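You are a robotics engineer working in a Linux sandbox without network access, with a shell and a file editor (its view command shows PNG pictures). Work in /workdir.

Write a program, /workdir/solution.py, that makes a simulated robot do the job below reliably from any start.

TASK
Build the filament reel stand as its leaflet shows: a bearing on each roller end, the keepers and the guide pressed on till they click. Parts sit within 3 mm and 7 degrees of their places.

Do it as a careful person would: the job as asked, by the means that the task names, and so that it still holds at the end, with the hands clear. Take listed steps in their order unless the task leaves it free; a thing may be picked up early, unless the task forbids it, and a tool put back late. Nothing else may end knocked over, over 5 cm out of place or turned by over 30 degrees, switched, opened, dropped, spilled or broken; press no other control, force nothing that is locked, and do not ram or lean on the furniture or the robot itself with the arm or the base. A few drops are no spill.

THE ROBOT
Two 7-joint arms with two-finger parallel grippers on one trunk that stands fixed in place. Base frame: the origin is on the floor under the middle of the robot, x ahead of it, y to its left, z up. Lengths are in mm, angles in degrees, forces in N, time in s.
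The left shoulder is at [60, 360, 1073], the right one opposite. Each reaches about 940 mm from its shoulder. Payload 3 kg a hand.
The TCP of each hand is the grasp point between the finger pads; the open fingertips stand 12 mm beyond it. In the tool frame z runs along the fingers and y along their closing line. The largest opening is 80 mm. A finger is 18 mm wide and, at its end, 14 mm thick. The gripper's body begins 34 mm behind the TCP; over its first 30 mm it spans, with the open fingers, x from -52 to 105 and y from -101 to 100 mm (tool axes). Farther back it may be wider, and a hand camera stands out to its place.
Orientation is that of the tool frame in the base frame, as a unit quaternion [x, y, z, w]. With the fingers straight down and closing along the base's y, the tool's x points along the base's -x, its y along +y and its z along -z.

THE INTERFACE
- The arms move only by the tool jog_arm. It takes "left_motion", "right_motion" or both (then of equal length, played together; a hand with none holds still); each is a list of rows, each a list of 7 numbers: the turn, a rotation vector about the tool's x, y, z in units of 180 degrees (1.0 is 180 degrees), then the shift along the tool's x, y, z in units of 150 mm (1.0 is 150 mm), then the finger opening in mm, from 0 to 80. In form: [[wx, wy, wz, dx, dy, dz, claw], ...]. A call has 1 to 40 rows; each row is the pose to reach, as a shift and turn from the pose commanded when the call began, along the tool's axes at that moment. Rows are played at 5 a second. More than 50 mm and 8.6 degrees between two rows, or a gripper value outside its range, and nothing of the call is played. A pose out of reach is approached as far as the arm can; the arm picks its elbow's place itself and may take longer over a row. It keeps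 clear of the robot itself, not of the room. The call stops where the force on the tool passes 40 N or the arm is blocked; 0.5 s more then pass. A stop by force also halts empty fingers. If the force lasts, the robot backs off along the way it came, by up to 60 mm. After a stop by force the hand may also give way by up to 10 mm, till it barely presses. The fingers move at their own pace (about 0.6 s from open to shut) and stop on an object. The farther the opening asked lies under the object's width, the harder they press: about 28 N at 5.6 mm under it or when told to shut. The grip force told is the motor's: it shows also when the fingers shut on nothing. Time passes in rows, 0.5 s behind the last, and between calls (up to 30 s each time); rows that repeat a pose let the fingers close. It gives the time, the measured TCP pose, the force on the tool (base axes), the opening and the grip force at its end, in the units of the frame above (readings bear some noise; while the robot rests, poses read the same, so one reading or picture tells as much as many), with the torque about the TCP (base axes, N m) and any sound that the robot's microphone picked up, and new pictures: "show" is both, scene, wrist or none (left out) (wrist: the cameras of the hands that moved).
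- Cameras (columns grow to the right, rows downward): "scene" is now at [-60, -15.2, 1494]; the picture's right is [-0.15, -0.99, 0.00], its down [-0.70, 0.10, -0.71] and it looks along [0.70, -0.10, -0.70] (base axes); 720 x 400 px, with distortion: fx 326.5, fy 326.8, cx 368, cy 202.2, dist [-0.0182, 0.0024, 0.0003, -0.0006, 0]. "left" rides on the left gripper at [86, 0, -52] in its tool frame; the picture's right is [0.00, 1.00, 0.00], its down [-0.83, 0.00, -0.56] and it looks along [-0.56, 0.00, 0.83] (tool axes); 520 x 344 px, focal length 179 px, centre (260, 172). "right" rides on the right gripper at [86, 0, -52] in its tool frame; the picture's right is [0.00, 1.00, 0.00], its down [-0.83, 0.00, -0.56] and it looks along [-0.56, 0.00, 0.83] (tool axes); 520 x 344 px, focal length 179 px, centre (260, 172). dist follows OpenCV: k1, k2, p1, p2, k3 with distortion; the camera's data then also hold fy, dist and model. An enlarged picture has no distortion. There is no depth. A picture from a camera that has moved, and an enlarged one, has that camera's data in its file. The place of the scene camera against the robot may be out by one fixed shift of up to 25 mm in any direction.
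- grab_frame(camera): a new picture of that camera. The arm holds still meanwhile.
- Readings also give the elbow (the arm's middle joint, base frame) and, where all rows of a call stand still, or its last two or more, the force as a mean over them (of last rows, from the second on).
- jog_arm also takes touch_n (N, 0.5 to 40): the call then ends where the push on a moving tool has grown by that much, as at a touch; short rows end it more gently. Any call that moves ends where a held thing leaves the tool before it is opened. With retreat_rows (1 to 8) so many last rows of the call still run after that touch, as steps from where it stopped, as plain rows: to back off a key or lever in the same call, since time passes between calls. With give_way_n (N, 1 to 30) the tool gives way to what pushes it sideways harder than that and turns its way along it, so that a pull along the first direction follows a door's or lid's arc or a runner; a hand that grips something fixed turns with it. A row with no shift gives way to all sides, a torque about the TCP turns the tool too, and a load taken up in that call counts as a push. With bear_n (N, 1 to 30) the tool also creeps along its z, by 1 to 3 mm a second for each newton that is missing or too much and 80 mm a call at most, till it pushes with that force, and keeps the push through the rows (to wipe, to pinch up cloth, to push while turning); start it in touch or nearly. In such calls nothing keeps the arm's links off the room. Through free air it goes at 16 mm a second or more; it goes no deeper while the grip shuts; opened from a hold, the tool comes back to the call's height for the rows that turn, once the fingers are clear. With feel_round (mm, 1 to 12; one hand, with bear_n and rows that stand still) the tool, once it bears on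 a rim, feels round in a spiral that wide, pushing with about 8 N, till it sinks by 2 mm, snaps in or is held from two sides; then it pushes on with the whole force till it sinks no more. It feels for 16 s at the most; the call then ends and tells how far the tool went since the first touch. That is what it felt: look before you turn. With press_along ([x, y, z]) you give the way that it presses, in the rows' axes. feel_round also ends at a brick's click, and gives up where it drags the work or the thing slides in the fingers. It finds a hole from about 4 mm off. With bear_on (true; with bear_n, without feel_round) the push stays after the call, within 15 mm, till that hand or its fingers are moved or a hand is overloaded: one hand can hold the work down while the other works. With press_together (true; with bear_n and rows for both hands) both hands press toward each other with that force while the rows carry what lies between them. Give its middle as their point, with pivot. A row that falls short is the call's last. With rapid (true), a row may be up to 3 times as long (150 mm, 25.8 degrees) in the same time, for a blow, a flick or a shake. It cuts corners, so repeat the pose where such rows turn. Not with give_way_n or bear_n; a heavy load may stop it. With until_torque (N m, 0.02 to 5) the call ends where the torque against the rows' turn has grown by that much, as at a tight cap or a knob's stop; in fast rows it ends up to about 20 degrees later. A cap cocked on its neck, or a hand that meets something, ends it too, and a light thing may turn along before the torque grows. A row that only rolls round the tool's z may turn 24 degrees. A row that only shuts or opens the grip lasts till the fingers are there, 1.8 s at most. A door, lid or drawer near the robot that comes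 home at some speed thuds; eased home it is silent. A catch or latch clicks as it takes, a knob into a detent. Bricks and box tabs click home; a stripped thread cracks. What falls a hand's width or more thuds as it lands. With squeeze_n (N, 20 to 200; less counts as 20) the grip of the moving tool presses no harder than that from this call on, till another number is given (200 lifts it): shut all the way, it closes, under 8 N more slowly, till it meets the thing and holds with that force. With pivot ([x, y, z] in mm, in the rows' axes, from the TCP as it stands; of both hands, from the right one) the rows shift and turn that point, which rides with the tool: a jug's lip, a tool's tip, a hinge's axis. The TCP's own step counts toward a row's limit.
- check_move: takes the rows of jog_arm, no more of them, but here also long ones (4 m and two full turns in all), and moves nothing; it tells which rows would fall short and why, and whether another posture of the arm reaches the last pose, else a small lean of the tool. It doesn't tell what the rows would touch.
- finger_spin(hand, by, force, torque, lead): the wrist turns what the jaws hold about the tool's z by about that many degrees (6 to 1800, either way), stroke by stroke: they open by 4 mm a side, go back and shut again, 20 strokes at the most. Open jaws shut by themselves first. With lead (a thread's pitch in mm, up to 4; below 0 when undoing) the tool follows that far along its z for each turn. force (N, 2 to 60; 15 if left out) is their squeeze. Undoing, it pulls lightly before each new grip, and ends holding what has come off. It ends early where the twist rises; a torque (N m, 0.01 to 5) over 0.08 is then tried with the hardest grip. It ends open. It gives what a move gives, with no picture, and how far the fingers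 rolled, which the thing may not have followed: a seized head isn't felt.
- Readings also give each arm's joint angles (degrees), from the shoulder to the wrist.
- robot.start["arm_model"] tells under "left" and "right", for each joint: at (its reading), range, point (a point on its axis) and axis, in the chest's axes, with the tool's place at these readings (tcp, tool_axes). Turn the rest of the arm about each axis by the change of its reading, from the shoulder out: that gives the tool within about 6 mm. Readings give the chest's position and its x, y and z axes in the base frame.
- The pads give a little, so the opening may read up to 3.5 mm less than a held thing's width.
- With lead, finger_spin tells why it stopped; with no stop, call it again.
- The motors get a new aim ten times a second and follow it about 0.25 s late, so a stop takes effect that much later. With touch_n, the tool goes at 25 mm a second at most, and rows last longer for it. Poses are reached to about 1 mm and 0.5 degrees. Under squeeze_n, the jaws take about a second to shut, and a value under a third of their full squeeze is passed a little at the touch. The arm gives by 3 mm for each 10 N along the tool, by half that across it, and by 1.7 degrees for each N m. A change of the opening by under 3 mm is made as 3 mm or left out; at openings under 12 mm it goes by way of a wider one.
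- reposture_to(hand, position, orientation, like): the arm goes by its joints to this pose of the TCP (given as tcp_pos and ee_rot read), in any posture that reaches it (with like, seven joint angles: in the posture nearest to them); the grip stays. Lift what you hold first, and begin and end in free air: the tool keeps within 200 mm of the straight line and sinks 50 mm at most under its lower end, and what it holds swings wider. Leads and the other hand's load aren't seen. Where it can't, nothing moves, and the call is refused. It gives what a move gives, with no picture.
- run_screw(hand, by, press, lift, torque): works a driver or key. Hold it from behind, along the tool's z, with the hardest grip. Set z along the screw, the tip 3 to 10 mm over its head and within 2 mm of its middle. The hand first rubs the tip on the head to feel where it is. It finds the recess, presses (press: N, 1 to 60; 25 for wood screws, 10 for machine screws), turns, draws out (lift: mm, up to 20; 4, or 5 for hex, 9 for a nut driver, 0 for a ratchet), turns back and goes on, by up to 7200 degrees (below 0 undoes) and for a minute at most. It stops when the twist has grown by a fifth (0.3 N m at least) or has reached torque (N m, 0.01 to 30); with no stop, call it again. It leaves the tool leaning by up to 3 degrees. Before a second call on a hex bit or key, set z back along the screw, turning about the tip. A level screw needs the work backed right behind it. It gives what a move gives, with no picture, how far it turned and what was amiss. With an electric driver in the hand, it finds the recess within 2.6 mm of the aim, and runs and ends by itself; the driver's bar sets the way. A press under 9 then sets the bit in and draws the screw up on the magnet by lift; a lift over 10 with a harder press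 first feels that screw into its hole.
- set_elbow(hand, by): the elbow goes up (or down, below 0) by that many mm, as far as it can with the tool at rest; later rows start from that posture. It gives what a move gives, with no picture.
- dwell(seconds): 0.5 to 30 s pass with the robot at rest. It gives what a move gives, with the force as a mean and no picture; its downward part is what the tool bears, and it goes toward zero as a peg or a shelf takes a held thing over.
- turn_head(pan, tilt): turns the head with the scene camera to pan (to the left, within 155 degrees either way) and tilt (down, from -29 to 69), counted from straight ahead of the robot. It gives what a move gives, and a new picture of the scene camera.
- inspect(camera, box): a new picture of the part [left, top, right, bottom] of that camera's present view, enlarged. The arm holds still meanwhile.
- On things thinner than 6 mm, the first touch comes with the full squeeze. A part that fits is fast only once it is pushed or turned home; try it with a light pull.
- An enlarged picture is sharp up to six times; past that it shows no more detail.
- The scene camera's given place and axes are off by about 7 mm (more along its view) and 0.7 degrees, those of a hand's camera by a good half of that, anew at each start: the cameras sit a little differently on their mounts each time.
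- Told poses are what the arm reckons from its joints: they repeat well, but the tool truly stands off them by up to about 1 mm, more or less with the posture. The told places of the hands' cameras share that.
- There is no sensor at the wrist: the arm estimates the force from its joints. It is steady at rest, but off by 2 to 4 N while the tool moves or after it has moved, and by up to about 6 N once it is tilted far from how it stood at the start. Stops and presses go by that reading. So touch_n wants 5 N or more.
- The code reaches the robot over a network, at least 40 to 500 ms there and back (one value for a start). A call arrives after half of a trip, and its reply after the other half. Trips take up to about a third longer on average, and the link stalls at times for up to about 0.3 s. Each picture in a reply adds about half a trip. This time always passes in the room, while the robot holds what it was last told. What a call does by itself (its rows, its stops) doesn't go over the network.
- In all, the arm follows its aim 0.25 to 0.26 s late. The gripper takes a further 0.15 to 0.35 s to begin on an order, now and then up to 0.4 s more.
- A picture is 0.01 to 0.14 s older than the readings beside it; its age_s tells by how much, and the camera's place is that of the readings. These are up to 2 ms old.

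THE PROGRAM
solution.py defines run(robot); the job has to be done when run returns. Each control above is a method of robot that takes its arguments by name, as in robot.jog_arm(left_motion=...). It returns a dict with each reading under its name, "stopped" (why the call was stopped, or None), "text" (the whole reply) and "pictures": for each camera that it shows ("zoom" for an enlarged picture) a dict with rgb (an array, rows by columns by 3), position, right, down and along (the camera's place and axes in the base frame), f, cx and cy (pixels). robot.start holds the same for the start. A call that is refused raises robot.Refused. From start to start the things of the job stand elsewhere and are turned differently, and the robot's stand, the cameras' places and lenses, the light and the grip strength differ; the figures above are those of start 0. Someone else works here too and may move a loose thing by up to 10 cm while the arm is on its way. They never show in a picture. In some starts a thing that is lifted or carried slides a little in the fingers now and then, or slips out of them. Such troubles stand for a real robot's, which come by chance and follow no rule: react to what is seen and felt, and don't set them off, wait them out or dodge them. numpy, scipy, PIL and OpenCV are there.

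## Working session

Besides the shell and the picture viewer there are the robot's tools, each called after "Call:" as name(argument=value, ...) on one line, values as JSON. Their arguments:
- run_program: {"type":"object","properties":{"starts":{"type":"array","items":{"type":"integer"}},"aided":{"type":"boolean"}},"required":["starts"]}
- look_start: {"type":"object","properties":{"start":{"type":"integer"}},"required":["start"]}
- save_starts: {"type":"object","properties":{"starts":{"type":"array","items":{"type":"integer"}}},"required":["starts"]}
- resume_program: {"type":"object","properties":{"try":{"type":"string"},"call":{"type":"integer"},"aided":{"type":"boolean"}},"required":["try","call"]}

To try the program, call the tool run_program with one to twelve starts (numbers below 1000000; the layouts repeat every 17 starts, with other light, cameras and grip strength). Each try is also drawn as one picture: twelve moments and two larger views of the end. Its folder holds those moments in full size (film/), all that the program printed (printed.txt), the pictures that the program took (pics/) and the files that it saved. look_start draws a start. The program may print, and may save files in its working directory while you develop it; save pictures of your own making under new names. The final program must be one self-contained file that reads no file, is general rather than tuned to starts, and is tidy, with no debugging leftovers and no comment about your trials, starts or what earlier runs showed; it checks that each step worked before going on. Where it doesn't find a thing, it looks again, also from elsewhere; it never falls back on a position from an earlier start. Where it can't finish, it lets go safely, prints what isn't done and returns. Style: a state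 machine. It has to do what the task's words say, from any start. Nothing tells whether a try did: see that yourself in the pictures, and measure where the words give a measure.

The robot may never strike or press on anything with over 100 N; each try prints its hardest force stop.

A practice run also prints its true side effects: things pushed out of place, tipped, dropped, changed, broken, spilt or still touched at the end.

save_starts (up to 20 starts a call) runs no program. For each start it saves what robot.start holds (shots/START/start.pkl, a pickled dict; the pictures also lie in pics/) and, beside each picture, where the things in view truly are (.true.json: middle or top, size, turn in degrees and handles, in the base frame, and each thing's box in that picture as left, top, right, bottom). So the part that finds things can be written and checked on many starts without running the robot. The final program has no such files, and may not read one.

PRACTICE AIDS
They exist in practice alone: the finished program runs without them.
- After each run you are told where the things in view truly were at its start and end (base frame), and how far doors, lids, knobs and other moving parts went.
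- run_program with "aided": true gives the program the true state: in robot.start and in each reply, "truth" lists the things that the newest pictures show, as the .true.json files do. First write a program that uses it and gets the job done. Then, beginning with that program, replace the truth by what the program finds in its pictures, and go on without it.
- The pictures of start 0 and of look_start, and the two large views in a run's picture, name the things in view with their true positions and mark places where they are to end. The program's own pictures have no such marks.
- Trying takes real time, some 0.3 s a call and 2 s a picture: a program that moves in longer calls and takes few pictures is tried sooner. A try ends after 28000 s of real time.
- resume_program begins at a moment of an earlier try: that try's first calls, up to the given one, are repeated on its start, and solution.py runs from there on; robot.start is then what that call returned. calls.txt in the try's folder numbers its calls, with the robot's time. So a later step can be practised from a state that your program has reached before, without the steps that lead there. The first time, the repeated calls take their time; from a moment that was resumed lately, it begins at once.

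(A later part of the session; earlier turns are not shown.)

```bash
cd /workdir && cat src/d_view.py src/e_kin.py src/f_hand.py
```

```text
# ---------------------------------------------------------------- fitting shapes to pictures

def find_edges(rgb):
    """The places (to a fraction of a pixel) and the normals of a picture's edges."""
    smooth = cv2.GaussianBlur(rgb.astype(np.float32), (0, 0), 1.0)
    gx, gy = cv2.Scharr(smooth, -1, 1, 0) / 32, cv2.Scharr(smooth, -1, 0, 1) / 32
    xx, xy, yy = (gx * gx).mean(2), (gx * gy).mean(2), (gy * gy).mean(2)
    slope = np.sqrt((xx + yy) / 2 + np.hypot((xx - yy) / 2, xy))
    angle = 0.5 * np.arctan2(2 * xy, xx - yy)
    normal = np.dstack([np.cos(angle), np.sin(angle)])
    grid = np.dstack(np.meshgrid(*map(np.arange, slope.shape[::-1]))).astype(np.float32)
    ahead, behind = (cv2.remap(slope, grid + way * normal, None, cv2.INTER_LINEAR)
                     for way in (1, -1))
    contrast = slope / np.sqrt(smooth.mean(2) + 40)
    peak = (slope > ahead) & (slope >= behind) & (contrast > max(0.08, 2.6 * np.median(contrast)))
    peak[:2] = peak[-2:] = peak[:, :2] = peak[:, -2:] = False
    offset = 0.5 * (behind - ahead)[peak] / (behind - 2 * slope + ahead - 1e-6)[peak]
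    return grid[peak] + offset[:, None] * normal[peak], normal[peak]


def grown(mask, margin):
    """The mask grown by so many pixels, or shrunk where the margin is below zero."""
    disc = cv2.getStructuringElement(cv2.MORPH_ELLIPSE, (2 * abs(int(margin)) + 1,) * 2)
    return (cv2.dilate if margin > 0 else cv2.erode)(mask.astype(np.uint8), disc) > 0


def blobs(mask, least):
    """The connected patches of a mask that have at least so many pixels, the largest first."""
    _, labels, stats, _ = cv2.connectedComponentsWithStats(mask.astype(np.uint8))
    return [labels == i for i in np.argsort(-stats[:, 4]) if i and stats[i, 4] >= least]


def edge_keys(spots, normals):
    """Coordinates in which edges are close only where they also run the same way."""
    x, y = normals.T
    return np.c_[spots, 4 * (x * x - y * y), 8 * x * y]


def sectors(normals):
    return np.arctan2(normals[:, 1], normals[:, 0]) * 8 / np.pi % 8


class View:
    """A picture with its camera's pose, and the (shape, pose) pairs that may hide things in it."""

    def __init__(self, picture, pose, covers=()):
        self.rgb, self.pose, self.covers = picture["rgb"], pose, list(covers)
        self.eye, self.focal = place_of(pose), picture["f"]
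        self.centre = np.array([picture["cx"], picture["cy"]]) - 0.5
        self.size = np.array(self.rgb.shape[1::-1])
        self.grid = np.dstack(np.meshgrid(*map(np.arange, self.size)))
        logs = np.log(cv2.GaussianBlur(self.rgb.astype(np.float32), (0, 0), 0.8) + 6)
        self.tints = logs[..., [0, 2]] - logs[..., [1]]
        spots, normals = find_edges(self.rgb)
        self.spots, self.normals = np.vstack([spots, (0, 0)]), np.vstack([normals, (1, 0)])
        self.tree = cKDTree(edge_keys(self.spots, self.normals))
        self.gaps = np.array([self.gap_map(sector) for sector in range(8)])

    def gap_map(self, sector):
        """For each pixel, the distance to the next edge that runs this way."""
        alike = np.abs((sectors(self.normals) - sector + 4) % 8 - 4) < 1
        free = np.ones(self.rgb.shape[:2], np.uint8)
        free[tuple(self.spots[alike].round().astype(int).T[::-1])] = 0
        return cv2.distanceTransform(free, cv2.DIST_L2, 3)

    def pixels(self, points):
        local = apply(inverse(self.pose), points)
        return self.centre + self.focal * local[..., :2] / np.maximum(local[..., 2:], 1.0)

    def rays(self, pixels):
        flat = (np.asarray(pixels, float) - self.centre) / self.focal
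        return np.concatenate([flat, np.ones_like(flat[..., :1])], -1) @ self.pose[:3, :3].T

    def on_level(self, pixels, z):
        rays = self.rays(pixels)
        return self.eye + rays * (z - self.eye[2]) / np.minimum(rays[..., 2:], -1e-3)

    def frames(self, points):
        pixels = self.pixels(points)
        return ((pixels > 2) & (pixels < self.size - 3)).all(-1)

    def shows(self, points, covers=()):
        """Which of the points are in the picture and not hidden."""
        seen = self.frames(points)
        for shape, pose in [*covers, *self.covers]:
            back = inverse(pose)
            seen[seen] = ~shape.hides(apply(back, self.eye), apply(back, points[seen]))
        return seen

    def silhouette(self, solids, margin=0):
        """The pixels that these (shape, pose) pairs cover, grown by a margin."""
        mask = np.zeros(self.rgb.shape[:2], np.uint8)
        for shape, pose in solids:
            pixels = (8 * self.pixels(apply(pose, shape.tails))).astype(np.int32)
            for face in shape.faces:
                *loops, pixels = np.split(pixels, np.cumsum([len(loop) for loop in face]))
                cv2.fillPoly(mask, loops, 1, shift=3)
        return grown(mask, margin)

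    def hull(self, pixels):
        outline = cv2.convexHull(np.clip(pixels, -5000, 5000).astype(np.int32))
        return cv2.fillConvexPoly(np.zeros(self.rgb.shape[:2], np.uint8), outline, 1) > 0

    def painted(self, colour, wood):
        """The pixels of a colour, judged against the wood's tint. Plain is white, grey or black."""
        red, blue = np.moveaxis(self.tints - wood, -1, 0)
        cool = 0.87 * blue - 0.5 * red
        return {"orange": red > 0.2, "blue": cool > 0.52, "plain": np.abs(cool - 0.35) < 0.17,
                "wood": (red < 0.2) & (cool < 0.18)}[colour]

    def read(self, image, points):
        """The values of an image of this view's size where these points lie."""
        pixels = np.clip(self.pixels(points) + 0.5, 0, self.size - 1).astype(int)
        return image[pixels[..., 1], pixels[..., 0]]


class Outline:
    """The edge points of a shape that a view should show, in the shape's own frame."""

    def __init__(self, view, shape, pose, covers, count):
        self.view = view
        points, ways = shape.edge_points(apply(inverse(pose), view.eye), 2.5 / view.focal)
        inside = np.flatnonzero(view.frames(apply(pose, points)))
        tried = inside[::max(1, len(inside) // (2 * count))]
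        seen = tried[view.shows(apply(pose, points[tried]), [(shape, pose), *covers])]
        self.pixel_length = 2.5 * len(seen) * len(inside) / max(1, len(tried))
        self.points, self.ways = points[seen], ways[seen]
        self.sectors = sectors(self.drawn(pose)[1]).round().astype(int) % 8
        self.weights = np.bincount(self.sectors, minlength=8)[self.sectors] ** -0.5
        self.weights /= max(self.weights.sum(), 1e-9)

    def drawn(self, pose):
        pixels = self.view.pixels(apply(pose, self.points))
        run = unit(self.view.pixels(apply(pose, self.points + 0.1 * self.ways)) - pixels)
        return pixels, run[:, ::-1] * (-1, 1)

    def misfits(self, poses, reach):
        """For many poses at once, how far the outline lies from edges: 0 on them, 1 beyond reach."""
        view = self.view
        local = (inverse(view.pose) @ poses)[:, :3].astype(np.float32)
        local = local @ np.c_[self.points, np.ones(len(self.points))].T.astype(np.float32)
        scale = np.float32(view.focal) / np.maximum(local[:, 2], 1)
        column, row = (np.clip(local[:, i] * scale + np.float32(view.centre[i] + 0.5),
                               0, view.size[i] - 1).astype(np.int32) for i in (0, 1))
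        return np.minimum(view.gaps[self.sectors, row, column], reach) @ self.weights / reach

    def matched(self, pose, frame):
        """Each point's signed distance to its edge, and how a step in the frame changes that."""
        view = self.view
        pixels, normals = self.drawn(pose)
        nearest = view.tree.query(edge_keys(pixels, normals))[1]
        offsets = view.spots[nearest] - pixels
        gaps = (offsets * normals).sum(1)
        astray = (np.abs((view.normals[nearest] * normals).sum(1)) < 0.9)
        gaps[astray | (length(offsets) > 1.3 * np.abs(gaps) + 1.5)] = 1e3
        points = apply(pose, self.points)
        depth = np.maximum((points - view.eye) @ view.pose[:3, 2], 1.0)
        pull = np.c_[normals * view.focal, -(normals * (pixels - view.centre)).sum(1)]
        pull = pull / depth[:, None] @ view.pose[:3, :3].T @ frame[:3, :3]
        return gaps, np.c_[pull, np.radians(np.cross(apply(inverse(frame), points), pull))]


class Fit:
    """Seeks a rigid thing near a guess, in one or more (view, shape) sights.

    The spread gives the guess's doubt as shifts along and turns about the axes of the frame.
    The score is the share of the outline that was found as edges.
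    """

    def __init__(self, sights, guess, spread, frame=None, covers=(), effort=12000):
        self.guess, self.spread = guess, np.array(spread, float)
        self.frame = shift(*place_of(guess)) if frame is None else frame
        self.pose, self.score, self.merit, self.stray = guess, 0.0, 0.0, 0.0
        if not self.trace(sights, covers, 70):
            return
        starts, reach = self.search(effort)
        steps = [self.refine(start, np.geomspace(1.5 * reach, 2, 7)) for start in starts]
        step = max(steps, key=lambda step: self.support(step) - self.penalty(step))
        self.pose = self.posed(step)
        if self.trace(sights, covers, 350):
            step = self.refine(step, (3, 2.5, 2, 2, 2))
            self.pose, self.score = self.posed(step), self.support(step)
            self.merit, self.stray = self.score - self.penalty(step), length(step / self.spread)

    def trace(self, sights, covers, count):
        outlines = [Outline(view, shape, self.pose, covers, count) for view, shape in sights]
        self.outlines = [outline for outline in outlines if outline.pixel_length > 30]
        self.pixel_length = sum(outline.pixel_length for outline in self.outlines)
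        return bool(self.outlines)

    def posed(self, steps):
        moves = np.broadcast_to(np.eye(4), steps.shape[:-1] + (4, 4)).copy()
        moves[..., :3, :3] = Rotation.from_rotvec(steps[..., 3:], degrees=True).as_matrix()
        moves[..., :3, 3] = steps[..., :3]
        return self.frame @ moves @ inverse(self.frame) @ self.guess

    def penalty(self, steps):
        return 0.004 * length(steps / self.spread) ** 2

    def matched(self, step):
        pose, frame = self.posed(step), self.frame @ shift(*step[:3])
        gaps, rates = zip(*[outline.matched(pose, frame) for outline in self.outlines])
        weights = np.concatenate([outline.weights for outline in self.outlines])
        return np.concatenate(gaps), np.vstack(rates) * self.spread, weights / weights.sum()

    def search(self, effort):
        """The most promising steps on a grid over the whole spread, and the grid's width."""
        _, rates, weights = self.matched(np.zeros(6))
        _, sways, ways = np.linalg.svd(rates * np.sqrt(weights)[:, None], full_matrices=False)
        pitch = 1.5
        while np.prod(2 * np.round(2.7 * sways / pitch) + 1) > 2 * effort:
            pitch *= 1.1
        ticks = [np.arange(-n, n + 1) for n in np.round(2.7 * sways / pitch)]
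        cells = np.stack(np.meshgrid(*ticks), -1).reshape(-1, 6)
        cells = cells[length(cells * pitch / (sways + 1e-9)) < 3.4]
        steps = cells * pitch / (sways + 1e-9) @ ways * self.spread
        reach, poses = max(3.0, 1.6 * pitch), self.posed(steps)
        costs = np.mean([outline.misfits(poses, reach) for outline in self.outlines], 0)
        costs += self.penalty(steps)
        starts = []
        while len(starts) < 3 + effort // 2000 and costs.min() < np.inf:
            best = costs.argmin()
            starts.append(steps[best])
            costs[length(cells - cells[best]) < 1.8] = np.inf
        return starts, reach

    def refine(self, step, gates):
        for gate in gates:
            gaps, rates, weights = self.matched(step)
            weights = weights * np.maximum(1 - (gaps / gate) ** 2, 0) ** 2 * 250 / gate ** 2
            pull = rates.T @ (weights * gaps) - step / self.spread
            step = step + np.linalg.solve(rates.T * weights @ rates + np.eye(6), pull) * self.spread
        return step

    def support(self, step):
        gaps, _, weights = self.matched(step)
        return float(np.maximum(1 - (gaps / 2) ** 2, 0) @ weights)


# ---------------------------------------------------------------- the arm's kinematics

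class Chain:
    """The joints of one arm, as robot.start tells them."""

    EASY = np.array([0.0, 30.0, 0.0, 100.0, 0.0, 55.0, -45.0])

    def __init__(self, model, chest):
        self.at = np.array(model["at"], float)
        self.low, self.high = np.array(model["range"], float).T
        self.points = apply(chest, model["point"])
        self.axes = unit(model["axis"]) @ chest[:3, :3].T
        tool = shift(*model["tcp"])
        tool[:3, :3] = Rotation.from_matrix(np.array(model["tool_axes"]).T).as_matrix()
        self.tool = chest @ tool
        self.shoulder = self.points[0]

    def forward(self, joints):
        """The tool's pose, and a point and the axis of each joint."""
        rotation, offset = np.eye(3), np.zeros(3)
        points, axes = np.empty((7, 3)), np.empty((7, 3))
        for i, angle in enumerate(np.radians(joints - self.at)):
            points[i], axes[i] = rotation @ self.points[i] + offset, rotation @ self.axes[i]
            rotation = rotation @ cv2.Rodrigues(self.axes[i] * angle)[0]
            offset = points[i] - rotation @ self.points[i]
        pose = shift(*offset)
        pose[:3, :3] = rotation
        return pose @ self.tool, points, axes

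    def follow(self, target, joints, free=slice(None), rounds=25):
        """The joints nearest to these that reach the target, or None."""
        joints = np.array(joints, float)
        for _ in range(rounds):
            pose, points, axes = self.forward(joints)
            spin = cv2.Rodrigues(target[:3, :3] @ pose[:3, :3].T)[0].ravel()
            error = np.r_[(target[:3, 3] - pose[:3, 3]) / 300, spin]
            if length(error) < 5e-4:
                return joints
            rates = np.c_[np.cross(axes, pose[:3, 3] - points) / 300, axes][free]
            step = rates @ np.linalg.solve(rates.T @ rates + 4e-4 * np.eye(6), error)
            joints[free] += np.degrees(step) / max(1.0, np.abs(step).max() / 0.5)
        return None

    def solve(self, target, swivel=0.0):
        """An elbow-up posture that reaches the target with the third joint at swivel, or None."""
        flange = apply(target, (0, 0, -207)) - self.shoulder
        along = flange @ target[:3, 2]
        if np.hypot(np.sqrt(flange @ flange - along ** 2) - 88, along) > 722:
            return None
        joints = self.EASY.copy()
        joints[0], joints[2] = heading(flange) * self.axes[0, 2] - swivel / 2, swivel
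        pose, _, axes = self.forward(joints)
        joints[6] += wrap(heading(target[:3, 1]) - heading(pose[:3, 1])) * np.sign(axes[6, 2])
        joints = self.follow(target, joints, [0, 1, 3, 4, 5, 6])
        if joints is not None:
            joints[6] = self.EASY[6] + wrap(joints[6] - self.EASY[6])
        return joints

    def slack(self, joints):
        """The degrees left to the nearest joint limit, or to the stretched elbow."""
        if joints is None:
            return -1.0
        return float(min((joints - self.low).min(), (self.high - joints).min(), joints[3] - 43))


# ---------------------------------------------------------------- one hand with its camera

class Setback(Exception):
    """Something did not go as planned."""


PALM = [((-22, -103, -55), (22, 103, -34)), ((-28, -103, -160), (28, 103, -55)),
        ((-45, -45, -160), (45, 45, -100)), ((-53, -20, -86), (-22, 20, -37)),
        ((28, -13, -92), (100, 13, -70)), ((79, -14, -75), (106, 14, -47))]
FINGER = [((-8.8, 0, -6), (8.8, 15, 12)), ((-10, 8, -16), (10, 22, -6)),
          ((-11, 13, -34), (11, 28, -16))]
FINGER_EDGES = np.array([
    [(7.52, 2, 10.5), (7.52, 11, 10.6)], [(8.69, 9.39, 8), (8.7, 9.37, -4.9)],
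    [(8.6, 14.27, 8), (8.55, 14.38, -4.5)], [(8.71, 0.6, -5.52), (8.71, 7.5, -5.52)],
    [(-8.7, 1.5, -5.6), (-8.7, 7, -5.6)], [(8.65, 15.52, -5.61), (9.89, 23.65, -19.72)],
    [(-9.21, 8.22, -6.34), (-9.99, 13.32, -15.14)], [(8, 7.98, -5.94), (-8, 7.98, -5.94)],
    [(8.78, 8.3, -6.46), (9.98, 16.23, -20.32)]])


def both_fingers(pairs, opening):
    """Pairs of points on one finger, as they lie on both fingers at this opening."""
    one = np.array(pairs, float) + (0, opening / 2, 0)
    return np.vstack([one, one * (1, -1, 1)])


def finger_boxes(opening):
    return np.sort(both_fingers(FINGER, opening), axis=1)


def camera_pose(picture):
    return pose_from([picture["right"], picture["down"], picture["along"]], picture["position"])


@dataclass
class Load:
    """A thing in the fingers; hold is its pose in the tool's frame."""
    thing: "Thing"
    grasp: Grasp
    hold: np.ndarray
    tries: int = 0


class Hand:
    """Moves one arm. aim is where the tool is sent, pose is where it is measured."""

    def __init__(self, robot, side):
        start = robot.start
        self.robot, self.side = robot, side
        self.chain = Chain(start["arm_model"][side],
                           pose_from(start["chest axes"], start["chest position"]))
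        self.load = None
        self.clicked = self.calibrated = False
        self.offset, self.sightings = np.zeros(3), 0
        self.read(start)
        self.aim, self.opening = self.pose, min(self.width, 80.0)
        picture = start["pictures"][side]
        self.mount = self.told_mount = inverse(self.pose) @ camera_pose(picture)
        self.lens = View(picture, np.eye(4))

    def read(self, reply):
        def own(name):
            return reply[f"{self.side}_{name}"]

        axes = Rotation.from_quat(own("ee_rot")).as_matrix().T
        self.measure(pose_from(axes, own("tcp_pos") + self.offset))
        self.joints, self.width = np.array(own("joint angles")), own("opening")
        self.stopped, self.told, self.sighted = reply.get("stopped"), reply.get("text", ""), False
        self.clicked |= any(text.startswith("heard") and ("snap" in text or "click" in text)
                            for text in self.told.splitlines())

    def measure(self, pose):
        self.pose = pose
        if self.load:
            self.load.thing.pose = pose @ self.load.hold

    def play(self, poses, **options):
        """Goes through these poses; tells whether a touch ended the move."""
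        for first in range(0, len(poses), 40):
            batch = poses[first:first + 40]
            moves = inverse(self.aim) @ np.array(batch)
            rows = [np.r_[turn_of(move) / 180, place_of(move) / 150, self.opening].tolist()
                    for move in moves]
            self.read(self.robot.jog_arm(**{f"{self.side}_motion": rows}, **options))
            self.arrive(batch[-1], may_stop=bool(options))
            if self.stopped:
                return True
        return False

    def arrive(self, target, may_stop=False):
        fell_short = "out of reach" in self.told
        self.aim = self.pose if self.stopped or fell_short else target
        if self.load and self.width < self.opening + 1.5:
            self.load.thing.lost, name, self.load = True, self.load.thing.kind.name, None
            raise Setback(f"the {name} left the {self.side} hand")
        if self.stopped and not may_stop:
            raise Setback(self.stopped)
        if fell_short and max(apart(self.pose, target)) > 4:
            raise Setback(f"the {self.side} arm falls short of its goal")

    def go(self, target, pace=25.0, **options):
        return self.play(line(self.aim, target, pace), **options)

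    def through(self, *stops, pace=25.0):
        self.play([pose for a, b in zip([self.aim, *stops], stops) if max(apart(a, b)) > 0.01
                   for pose in line(a, b, pace)])

    def back_off(self, offset, pace):
        """Leaves a contact, after which the aim has to be measured anew."""
        self.go(shift(*offset) @ self.aim, pace)
        self.aim, self.sightings = self.pose, 0

    def press(self, force):
        self.aim = self.pose
        self.play([self.aim] * 6, bear_n=force, give_way_n=4,
                  press_along=(-UP @ self.pose[:3, :3]).tolist())
        self.aim = self.pose

    def grip(self, opening):
        if opening > self.width:
            self.load = None
        if opening != self.opening:
            self.opening = float(opening)
            self.play([self.aim])

    def swing(self, target, joints):
        """Goes by the joints, in stages, to this posture; tells whether the robot found a way."""
        count = int(np.abs(joints - self.joints)[:6].max() / 65) + 1
        stages = np.linspace(self.joints, joints, count + 1)[1:]
        for stage, pose in zip(stages, [self.chain.forward(j)[0] for j in stages[:-1]] + [target]):
            try:
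                self.read(self.robot.reposture_to(
                    hand=self.side, position=(place_of(pose) - self.offset).tolist(),
                    orientation=Rotation.from_matrix(pose[:3, :3]).as_quat().tolist(),
                    like=stage.tolist()))
            except self.robot.Refused:
                note("refused", place_of(self.pose), place_of(pose), self.joints, stage)
                return False
            self.sightings = 0
            self.arrive(pose)
        return True

    def look(self, points, margin=6.0):
        """An enlarged view of these points, with a margin in pixels of the whole picture."""
        eye, whole = self.pose @ self.mount, self.lens.size
        pixels = np.clip(self.lens.pixels(apply(inverse(eye), points)), 0, whole)
        share = np.clip(((np.ptp(pixels, axis=0) + 2 * margin) / whole).max(), 1 / 6, 1)
        corner = (pixels.min(0) + pixels.max(0) - share * whole) / 2
        corner = np.clip(corner, 0, (1 - share) * whole)
        return self.picture(corner, corner + share * whole)

    def overview(self):
        return self.picture((0, 0), self.lens.size)

    def picture(self, corner, far_corner):
        """Takes a view. Its camera's place tells the tool's pose better than the readings do."""
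        box = np.r_[corner, far_corner].round().astype(int).tolist()
        picture = self.robot.inspect(camera=self.side, box=box)["pictures"]["zoom"]
        pose = camera_pose(picture) @ inverse(self.told_mount)
        if not self.sighted:
            self.sighted, self.sightings = True, min(self.sightings + 1, 5)
            self.offset = self.offset + (place_of(pose) - place_of(self.pose)) / self.sightings
            self.aim = shift(*(place_of(pose) - place_of(self.aim)) / self.sightings) @ self.aim
        self.measure(pose)
        boxes = [*finger_boxes(self.width + 1) + [(-0.7, 0, -0.7), (0.7, 0, 0)],
                 ((-24, -103, -50), (24, 103, -33))]
        gripper = Shape([face for low, high in boxes for face in block(*zip(low, high))])
        return View(picture, pose @ self.mount, [(gripper, pose)])

    def calibrate(self):
        """Finds where the camera really sits, from how it sees the open fingers."""
        self.grip(80)
        sights = []
        for edges in np.split(both_fingers(FINGER_EDGES, self.width), 2):
            view = self.look(apply(self.pose, edges[:5].reshape(-1, 3)), margin=22)
            view.pose, view.eye, view.covers = self.mount, place_of(self.mount), []
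            sights.append((view, Wires(edges)))
        fit = Fit(sights, np.eye(4), (4.5, 4.5, 4.5, 0.5, 0.5, 0.5), effort=30000)
        note("calibrate", fit)
        if fit.score > 0.65:
            self.mount, self.calibrated = inverse(fit.pose) @ self.mount, True
```

```bash
cd /workdir && cat src/g_room.py src/h_find.py
```

```text
# ---------------------------------------------------------------- what stands on the table

@dataclass(eq=False)
class Thing:
    """A part or a board. A fitted part also has its seat, in the base's frame."""
    kind: Kind
    pose: np.ndarray
    seat: np.ndarray = None
    lost: bool = False

    @property
    def solid(self):
        return self.kind.shape, self.pose

    @property
    def cloud(self):
        return apply(self.pose, self.kind.shape.cloud)

    @property
    def corners(self):
        return apply(self.pose, self.kind.shape.corners)

    @property
    def middle(self):
        return apply(self.pose, self.kind.shape.middle)


def level_match(own, seen):
    """The level pose that best lays the points own (x, y) on seen, and the worst miss."""
    own, seen = np.array(own) @ (1, 1j), np.array(seen) @ (1, 1j)
    angle = np.angle(np.vdot(own - own.mean(), seen - seen.mean()))
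    offsets = seen - own * np.exp(1j * angle)
    pose = shift(offsets.mean().real, offsets.mean().imag, TABLE) @ turn(z=np.degrees(angle))
    return pose, np.abs(offsets - offsets.mean()).max()


class Room:
    """The things found so far, the table's edges, and all else as a cloud of clutter."""

    MAP = np.dstack([*np.mgrid[440:1120:5, -760:520:5], np.full((136, 256), TABLE)])
    LEAFLET_LEAN = 0.32
    LEFT_END = 380

    def __init__(self, near_view, far_view):
        """Takes the table's edges from one overview, and the leaflet's foot from another."""
        self.things, self.last_seen, self.failures = [], {}, collections.Counter()
        x, y = self.MAP[:, 0, 0], self.MAP[0, :, 1]
        rows, columns = (x > 570) & (x < 850), np.abs(y + 100) < 350
        self.wood = np.median(near_view.read(near_view.tints, self.MAP[np.outer(rows, columns)]), 0)
        wooden = self.table_top(near_view)
        self.front = np.median(x[wooden.argmax(0)][columns])
        self.right = np.median(y[wooden.argmax(1)][rows])
        broad = grown(grown(~self.table_top(far_view), -9), 9)
        broad &= np.outer(x > 800, y > self.right + 20)
        paper = grown(broad & self.mapped(far_view, "plain"), -1)
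        paper[-1] = True
        feet, aside = x[paper.argmax(0)] - 8, np.abs(y - y[:, None])
        self.back = (feet + np.maximum(0.4 * aside, 2 * aside - 70)).min(1)
        self.clutter = np.vstack([level(np.c_[self.back + self.LEAFLET_LEAN * z, y][::2], TABLE + z)
                                  for z in range(0, 280, 10)])

    def mapped(self, view, colour):
        painted = view.painted(colour, self.wood) & ~view.silhouette(view.covers, 4)
        return view.frames(self.MAP) & view.read(painted, self.MAP)

    def table_top(self, view):
        return blobs(grown(grown(self.mapped(view, "wood"), -1), 1), 0)[0]

    def on_table(self, points, margin=0.0):
        x, y = points[..., 0], points[..., 1]
        back = np.interp(y, self.MAP[0, :, 1], self.back)
        inside = (x > self.front + margin) & (x < back - margin) & (y > self.right + margin)
        return inside & (y < self.LEFT_END)

    def of_kind(self, kind):
        return [thing for thing in self.things if thing.kind is kind]

    def loose(self, kind):
        return [thing for thing in self.of_kind(kind) if thing.seat is None]

    def others(self, thing):
        return [other for other in self.things if other is not thing]

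    def missing(self):
        return [kind for kind, count in COUNTS.items() if len(self.of_kind(kind)) < count]

    def forget(self, thing):
        self.things, self.last_seen[thing.kind] = self.others(thing), thing.pose

    def adopt(self, thing):
        """Takes in a part that was found. One that clicks counts as fitted only by its click."""
        if thing.kind is BASE:
            thing.seat = turn()
        elif not thing.kind.clicks:
            for seat, twin in itertools.product(self.free_seats(thing.kind), thing.kind.twins):
                distance, angle = apart(self.base.pose @ seat, thing.pose @ twin)
                if distance < 2.8 and angle < (10 if thing.kind.is_round else 6):
                    thing.seat = seat
        self.things.append(thing)

    @property
    def base(self):
        return self.of_kind(BASE)[0]

    @property
    def stand(self):
        return [thing for thing in self.things if thing.seat is not None]

    def move_stand(self, pose):
        for thing in self.stand:
            thing.pose = pose @ thing.seat

    def next_step(self):
        """The first kind of part that is not yet all fitted, and its free seats."""
        for kind, seats in STEPS:
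            free = [seat for seat in seats if not any(t.seat is seat for t in self.things)]
            if free:
                return kind, free
        return None, []

    def free_seats(self, kind):
        due, seats = self.next_step()
        return seats if kind is due and self.stand else []

    def covers(self, things):
        """What may hide these things."""
        return [other.solid for other in self.things if other.kind.colour and other not in things
                and length(other.middle - things[0].middle) < 220]

    def place_boards(self):
        """Tells where the wooden boards lie from the parts that they carry."""
        for board, perches in PERCHES.items():
            carried = {kind: [t.pose[:2, 3] for t in self.loose(kind)
                              if abs(t.pose[2, 3] - TABLE - kind.perch) < 4] for kind in perches}
            seen = sum(carried.values(), [])
            if len(seen) < min(5, sum(map(len, perches.values()))):
                continue
            orders = [itertools.permutations(perches[kind], len(carried[kind])) for kind in perches]
            matches = [level_match(sum(order, ()), seen) for order in itertools.product(*orders)]
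            pose, miss = min(matches, key=lambda match: match[1])
            if miss < 10:
                self.things = [t for t in self.things if t.kind is not board] + [Thing(board, pose)]


# ---------------------------------------------------------------- finding the parts

def postures(kind, turns):
    """The part in these turns, at all headings that look different."""
    for lying in turns:
        for yaw in np.arange(0, 360, 7.5 if length(kind.size) > 100 else 22.5):
            pose = turn(z=yaw) @ lying
            if yaw and (kind.is_round and lying[2, 2] > 0.9
                        or any(np.allclose(pose, lying @ twin) for twin in kind.twins)):
                break
            yield pose


def usual_postures(kind):
    return [shift(z=TABLE + kind.perch) @ pose if kind.perch else kind.lying(pose)
            for pose in postures(kind, kind.stances[:1])]


def any_postures(kind):
    return [kind.lying(pose, TABLE + floor) for floor in (0, 10, 22, 42)
            for pose in postures(kind, kind.stances[:1] + kind.tumbles)]


@functools.cache
def lookalikes(kind):
    """The turns of a part that leave its bulk about where it was."""
    cloud, found = kind.shape.cloud, [turn()]
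    about, tree = shift(*cloud.mean(0)), cKDTree(cloud)
    for step in Rotation.create_group("O").as_rotvec(degrees=True)[:0 if kind.is_round else None]:
        flip = about @ turn(*step) @ inverse(about)
        if (tree.query(apply(flip, cloud))[0].mean() < 3.2
                and all(apart(flip, known @ twin)[1] > 1 for known in found for twin in kind.twins)):
            found.append(flip)
    return found


def guesses(kind, views, masks, tried):
    """The few poses in which a part lies best within the masks and along the pictures' edges."""
    softs = [cv2.blur(mask.astype(np.float32), (5, 5)) for mask in masks]
    inside = views[0].hull(views[0].grid[masks[0]])
    pitch = max(2, int(np.sqrt(inside.sum() * len(views) / 450)))
    pixels = views[0].grid[::pitch, ::pitch][inside[::pitch, ::pitch]]
    filled = []
    for posture in tried:
        middle = apply(posture, kind.shape.middle)
        offsets = views[0].on_level(pixels, middle[2]) - middle
        skins = offsets[:, None] + apply(posture, kind.shape.skin)
        fills = np.mean([view.read(soft, skins).mean(1) for view, soft in zip(views, softs)], 0)
        best = np.argsort(-fills)[:60]
        filled.append((fills[best], offsets[best], posture))
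    rated = []
    for fills, offsets, posture in sorted(filled, key=lambda entry: -entry[0][0])[:40 * len(views)]:
        poses = np.array([shift(*offset) @ posture for offset in offsets])
        outlines = [Outline(view, kind.shape, poses[0], (), 50) for view in views]
        if fills[0] > 0.4 and all(outline.pixel_length > 30 for outline in outlines):
            merits = fills - 0.7 * np.mean([o.misfits(poses, 2 * pitch + 4) for o in outlines], 0)
            rated.append((merits.max(), poses[merits.argmax()]))
    return [pose for _, pose in sorted(rated, key=lambda pair: -pair[0])[:8]]


def flat_spread(doubt, twist):
    """The spread of a thing that keeps its height and its level."""
    return doubt, doubt, 0.1, 0.1, 0.1, twist


def unexplained(room, view, colour):
    """The pixels of this colour on the table that belong to no known part."""
    known = [thing.solid for thing in room.things
             if thing.kind.colour == colour or thing.kind.colour and colour == "plain"]
    mask = view.painted(colour, room.wood) & ~view.silhouette(known + view.covers, view.focal / 90)
    if colour == "plain":
        mask &= ~grown(view.painted("blue", room.wood), 2)
    height = TABLE if colour == "plain" else TABLE + 15
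    return mask & room.on_table(view.on_level(view.grid, height), 4)


def patches(room, overview, colour, near):
    """The unexplained patches of a colour, as pixels; large ones and those near a place first."""
    found = [overview.grid[patch]
             for patch in blobs(grown(unexplained(room, overview, colour), 1), 20)]
    return sorted(found, key=lambda pixels: length(
        overview.on_level(pixels.mean(0), TABLE)[:2] - near[:2]) - len(pixels) / 3)


def spot(room, kind, views, points, hints=()):
    """The part of this kind that lies among these points, or None.

    One view finds a part that stands as usual; two find it however it lies.
    """
    masks = [unexplained(room, view, kind.colour)
             & grown(view.hull(view.pixels(points)), view.focal / 70) for view in views]
    masks, place = [grown(grown(mask, -1), 1) for mask in masks], points.mean(0)
    paints = [grown(view.painted(kind.colour, room.wood), 1) for view in views]
    covers = room.covers([Thing(kind, shift(*place))])
    area = masks[0].sum() * (length(place - views[0].eye) / views[0].focal) ** 2
    tried = usual_postures(kind) if len(views) == 1 else any_postures(kind)
    starts = list(hints)
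    if area > 0.5 * np.prod(np.sort(kind.size)[::2]):
        starts += guesses(kind, views, masks, tried)

    def rated(guess):
        if len(views) == 1:
            spread, frame, effort = flat_spread(3, 450 / length(kind.size)), None, 1500
        else:
            arms = np.hypot(np.roll(kind.size, 1), np.roll(kind.size, 2))
            spread, effort = (2.5, 2.5, 2.5, *np.clip(300 / arms, 4, 12)), 6000
            frame = guess @ shift(*kind.shape.middle)
        fit = Fit([(view, kind.shape) for view in views], guess, spread, frame, covers, effort)
        thing, skin = Thing(kind, fit.pose), apply(fit.pose, kind.shape.skin)
        fill = np.concatenate([view.read(paint, skin[view.shows(skin, covers)])
                               for view, paint in zip(views, paints)] + [[0, 0]]).mean()
        share = np.mean([view.silhouette([thing.solid])[mask].sum() / (mask.sum() + 200)
                         for view, mask in zip(views, masks)])
        fits_in = thing.cloud[:, 2].min() > TABLE - 5 and all(
            length(other.middle - thing.middle) > 6 for other in room.of_kind(kind))
        note("~spot " + kind.name, fit, fill, share)
        return (fit.score + 0.5 * (fill + share)) * (fits_in and fill > 0.5), fit.score, thing

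    ratings = [rated(guess) for guess in starts]
    if ratings and len(views) > 1:
        best = max(ratings, key=lambda rating: rating[0])[2]
        ratings += [rated(best.pose @ flip) for flip in lookalikes(kind)]
    total, score, thing = max(ratings, key=lambda rating: rating[0], default=(0, 0, None))
    note("spot " + kind.name, total, score, *([thing.middle, thing.pose[2, :3]] if thing else []))
    return thing if score > 0.5 and total > 1.2 else None


def settle(thing):
    """Takes a part that lies all but flat on a side, or all but on the table, to lie quite so."""
    up = max([*thing.pose[:3, :3].T, *-thing.pose[:3, :3].T], key=lambda axis: axis[2])
    about = shift(*thing.middle)
    flat = about @ turn(*np.degrees(np.cross(up, UP))) @ inverse(about) @ thing.pose
    if length(apply(flat, thing.kind.shape.cloud) - thing.cloud).max() < 1.2 + thing.kind.size.max() / 150:
        thing.pose = flat
    if thing.cloud[:, 2].min() < TABLE + 2.5:
        thing.pose = thing.kind.lying(thing.pose)


def search(room, hand, overview):
    """Looks closely at the unexplained patches of an overview for parts that stand as usual."""
    for colour in ("blue", "orange", "plain"):
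        for pixels in patches(room, overview, colour, WORKPLACE)[:16]:
            kinds = [kind for kind in room.missing() if kind.colour == colour]
            if not kinds:
                break
            points = overview.on_level(pixels, TABLE)
            view = hand.look(points)
            for kind in kinds:
                while kind in room.missing() and (thing := spot(room, kind, [view], points)):
                    room.adopt(thing)
    room.place_boards()


def next_lead(room, overview, examined):
    """A missing kind, points not yet examined where it may be, and poses to try there; or None."""
    for kind in room.missing():
        last = room.last_seen.get(kind, shift(*WORKPLACE))
        seats = [room.base.pose @ seat for seat in room.free_seats(kind)]
        leads = [np.vstack([overview.on_level(pixels, TABLE + z) for z in (0, 30)])
                 for pixels in patches(room, overview, kind.colour, place_of(last))[:7]]
        leads[1:1] = [Thing(kind, seat).cloud for seat in seats if length((seat - last)[:2, 3]) < 60]
        for points in leads:
            middle, area = points.mean(0), cKDTree(points[:, :2])
            if all(other is not kind or length(place - middle) > 12 for other, place in examined):
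                examined.append((kind, middle))
                return kind, points, [pose for pose in [last, *seats]
                                      if area.query(Thing(kind, pose).middle[:2])[0] < 25]
    return None


def forget_moved(room, overview):
    """Drops the loose parts that the overview does not show where they were."""
    for thing in [thing for thing in room.things if thing.lost]:
        room.forget(thing)
    for thing in [thing for thing in room.things if thing.kind.colour and thing.seat is None]:
        skin = apply(thing.pose, thing.kind.shape.skin)
        skin = skin[overview.shows(skin, room.covers([thing]))]
        painted = grown(overview.painted(thing.kind.colour, room.wood), 2)
        if len(skin) > 15 and overview.read(painted, skin).mean() < 0.75:
            note("forgets " + thing.kind.name, overview.read(painted, skin).mean())
            room.forget(thing)


def locate(room, hand, thing):
    """Corrects the pose of a loose part from close by; tells whether it is still there."""
    kind, covers, about = thing.kind, room.covers([thing]), shift(*thing.middle)
    view = hand.look(thing.corners, margin=14)
    spread = flat_spread(3, 250 / length(np.ptp(thing.corners, axis=0)[:2]).clip(38))
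    poses = [thing.pose @ flip for flip in lookalikes(kind)]
    fit = max((Fit([(view, kind.shape)], pose, spread, about, covers, 5000)
               for pose in poses if np.allclose(pose[2, :3], thing.pose[2, :3], atol=0.03)),
              key=lambda fit: fit.merit)
    note("locate " + kind.name, fit)
    thing.lost = fit.merit < 0.5
    thing.pose = thing.pose if thing.lost else fit.pose
    return not thing.lost


def fit_stand(room, views, parts, doubt, centre):
    """The base's pose as these parts of the stand show it near the centre, or None."""
    shape = Group([(part.kind.shape, part.seat) for part in parts])
    fit = Fit([(view, shape) for view in views], levelled(room.base.pose, TABLE),
              (doubt, doubt, 0.35, 0.15, 0.15, doubt / 2.5), shift(*centre), room.covers(parts),
              1500 * int(doubt))
    note("stand", fit)
    return fit.pose if fit.merit > 0.42 else None


def locate_stand(room, hand, view=None):
    """Finds the stand again; tells whether it is about where it was."""
    before, centre = room.base.pose, room.base.middle
    pose = fit_stand(room, [view or hand.look(room.base.corners, 14)], room.stand, 4, centre)
    if pose is None:
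        rough = fit_stand(room, [hand.overview()], room.stand, 40, centre)
        if rough is not None:
            room.move_stand(rough)
            view = hand.look(room.base.corners, 14)
            pose = fit_stand(room, [view], room.stand, 4, room.base.middle)
    room.move_stand(before if pose is None else pose)
    room.base.lost = pose is None and len(room.stand) == 1
    return pose is not None and max(apart(before, pose)) < 8


def fit_load(room, hand, view):
    """Corrects how the held part sits between the fingers; tells whether it was seen there."""
    load = hand.load
    if load.grasp.by_corner:
        shape, frame = SEAL, load.thing.pose
        spreads = [(2, 2, 0.01, 0.01, 0.01, 0.01)]
    else:
        shape, frame = load.thing.kind.shape, hand.pose
        spreads = [(1, 0.3, 0.7, 0.2, 1.2, 0.2), (5, 0.3, 4, 0.3, 12, 0.3), (3, 1, 3, 8, 4, 8)]
        if load.grasp.on_edges:
            spreads[0] = (1, 0.4, 0.8, 3, 1.2, 3)
    best = None
    for spread in spreads:
        if not best or best.merit < 0.7:
            fit = Fit([(view, shape)], load.thing.pose, spread, frame, room.covers([load.thing]))
            best = fit if not best or fit.merit > best.merit + 0.05 else best
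    note("load " + load.thing.kind.name, best)
    if best.merit > 0.42:
        load.hold, load.thing.pose = inverse(hand.pose) @ best.pose, best.pose
    return best.merit > 0.42


def check_load(room, hand, view):
    if not fit_load(room, hand, view):
        raise Setback(f"the {hand.load.thing.kind.name} is not seen in the fingers")


def confirm_seat(room, hand, thing, seat):
    """Looks whether a part that was let go sits in its seat. One that has clicked does."""
    kind, thing.pose = thing.kind, room.base.pose @ seat
    eye = place_of(hand.pose @ hand.mount)
    view = hand.look(thing.corners, margin=3000 / length(thing.middle - eye))
    base = fit_stand(room, [view], room.stand, 3, thing.middle)
    goal, sights = thing.pose if base is None else base @ seat, [(view, kind.shape)]
    fit = Fit(sights, goal, (0.6, 0.6, 0.4, 1, 1, 1), None, room.covers([thing]), 2000)
    if fit.score < 0.55:
        wide = Fit(sights, goal, (3, 3, 4, 6, 6, 4), None, room.covers([thing]))
        fit = wide if wide.merit > max(0.55, fit.merit + 0.15) else fit
    note("sits " + kind.name, fit)
    distance, angle = apart(goal, fit.pose)
    thing.lost = not (kind.clicks or fit.score > 0.42 and distance < 2.8 and angle < 6)
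    thing.seat = None if thing.lost else seat
    return not thing.lost
```

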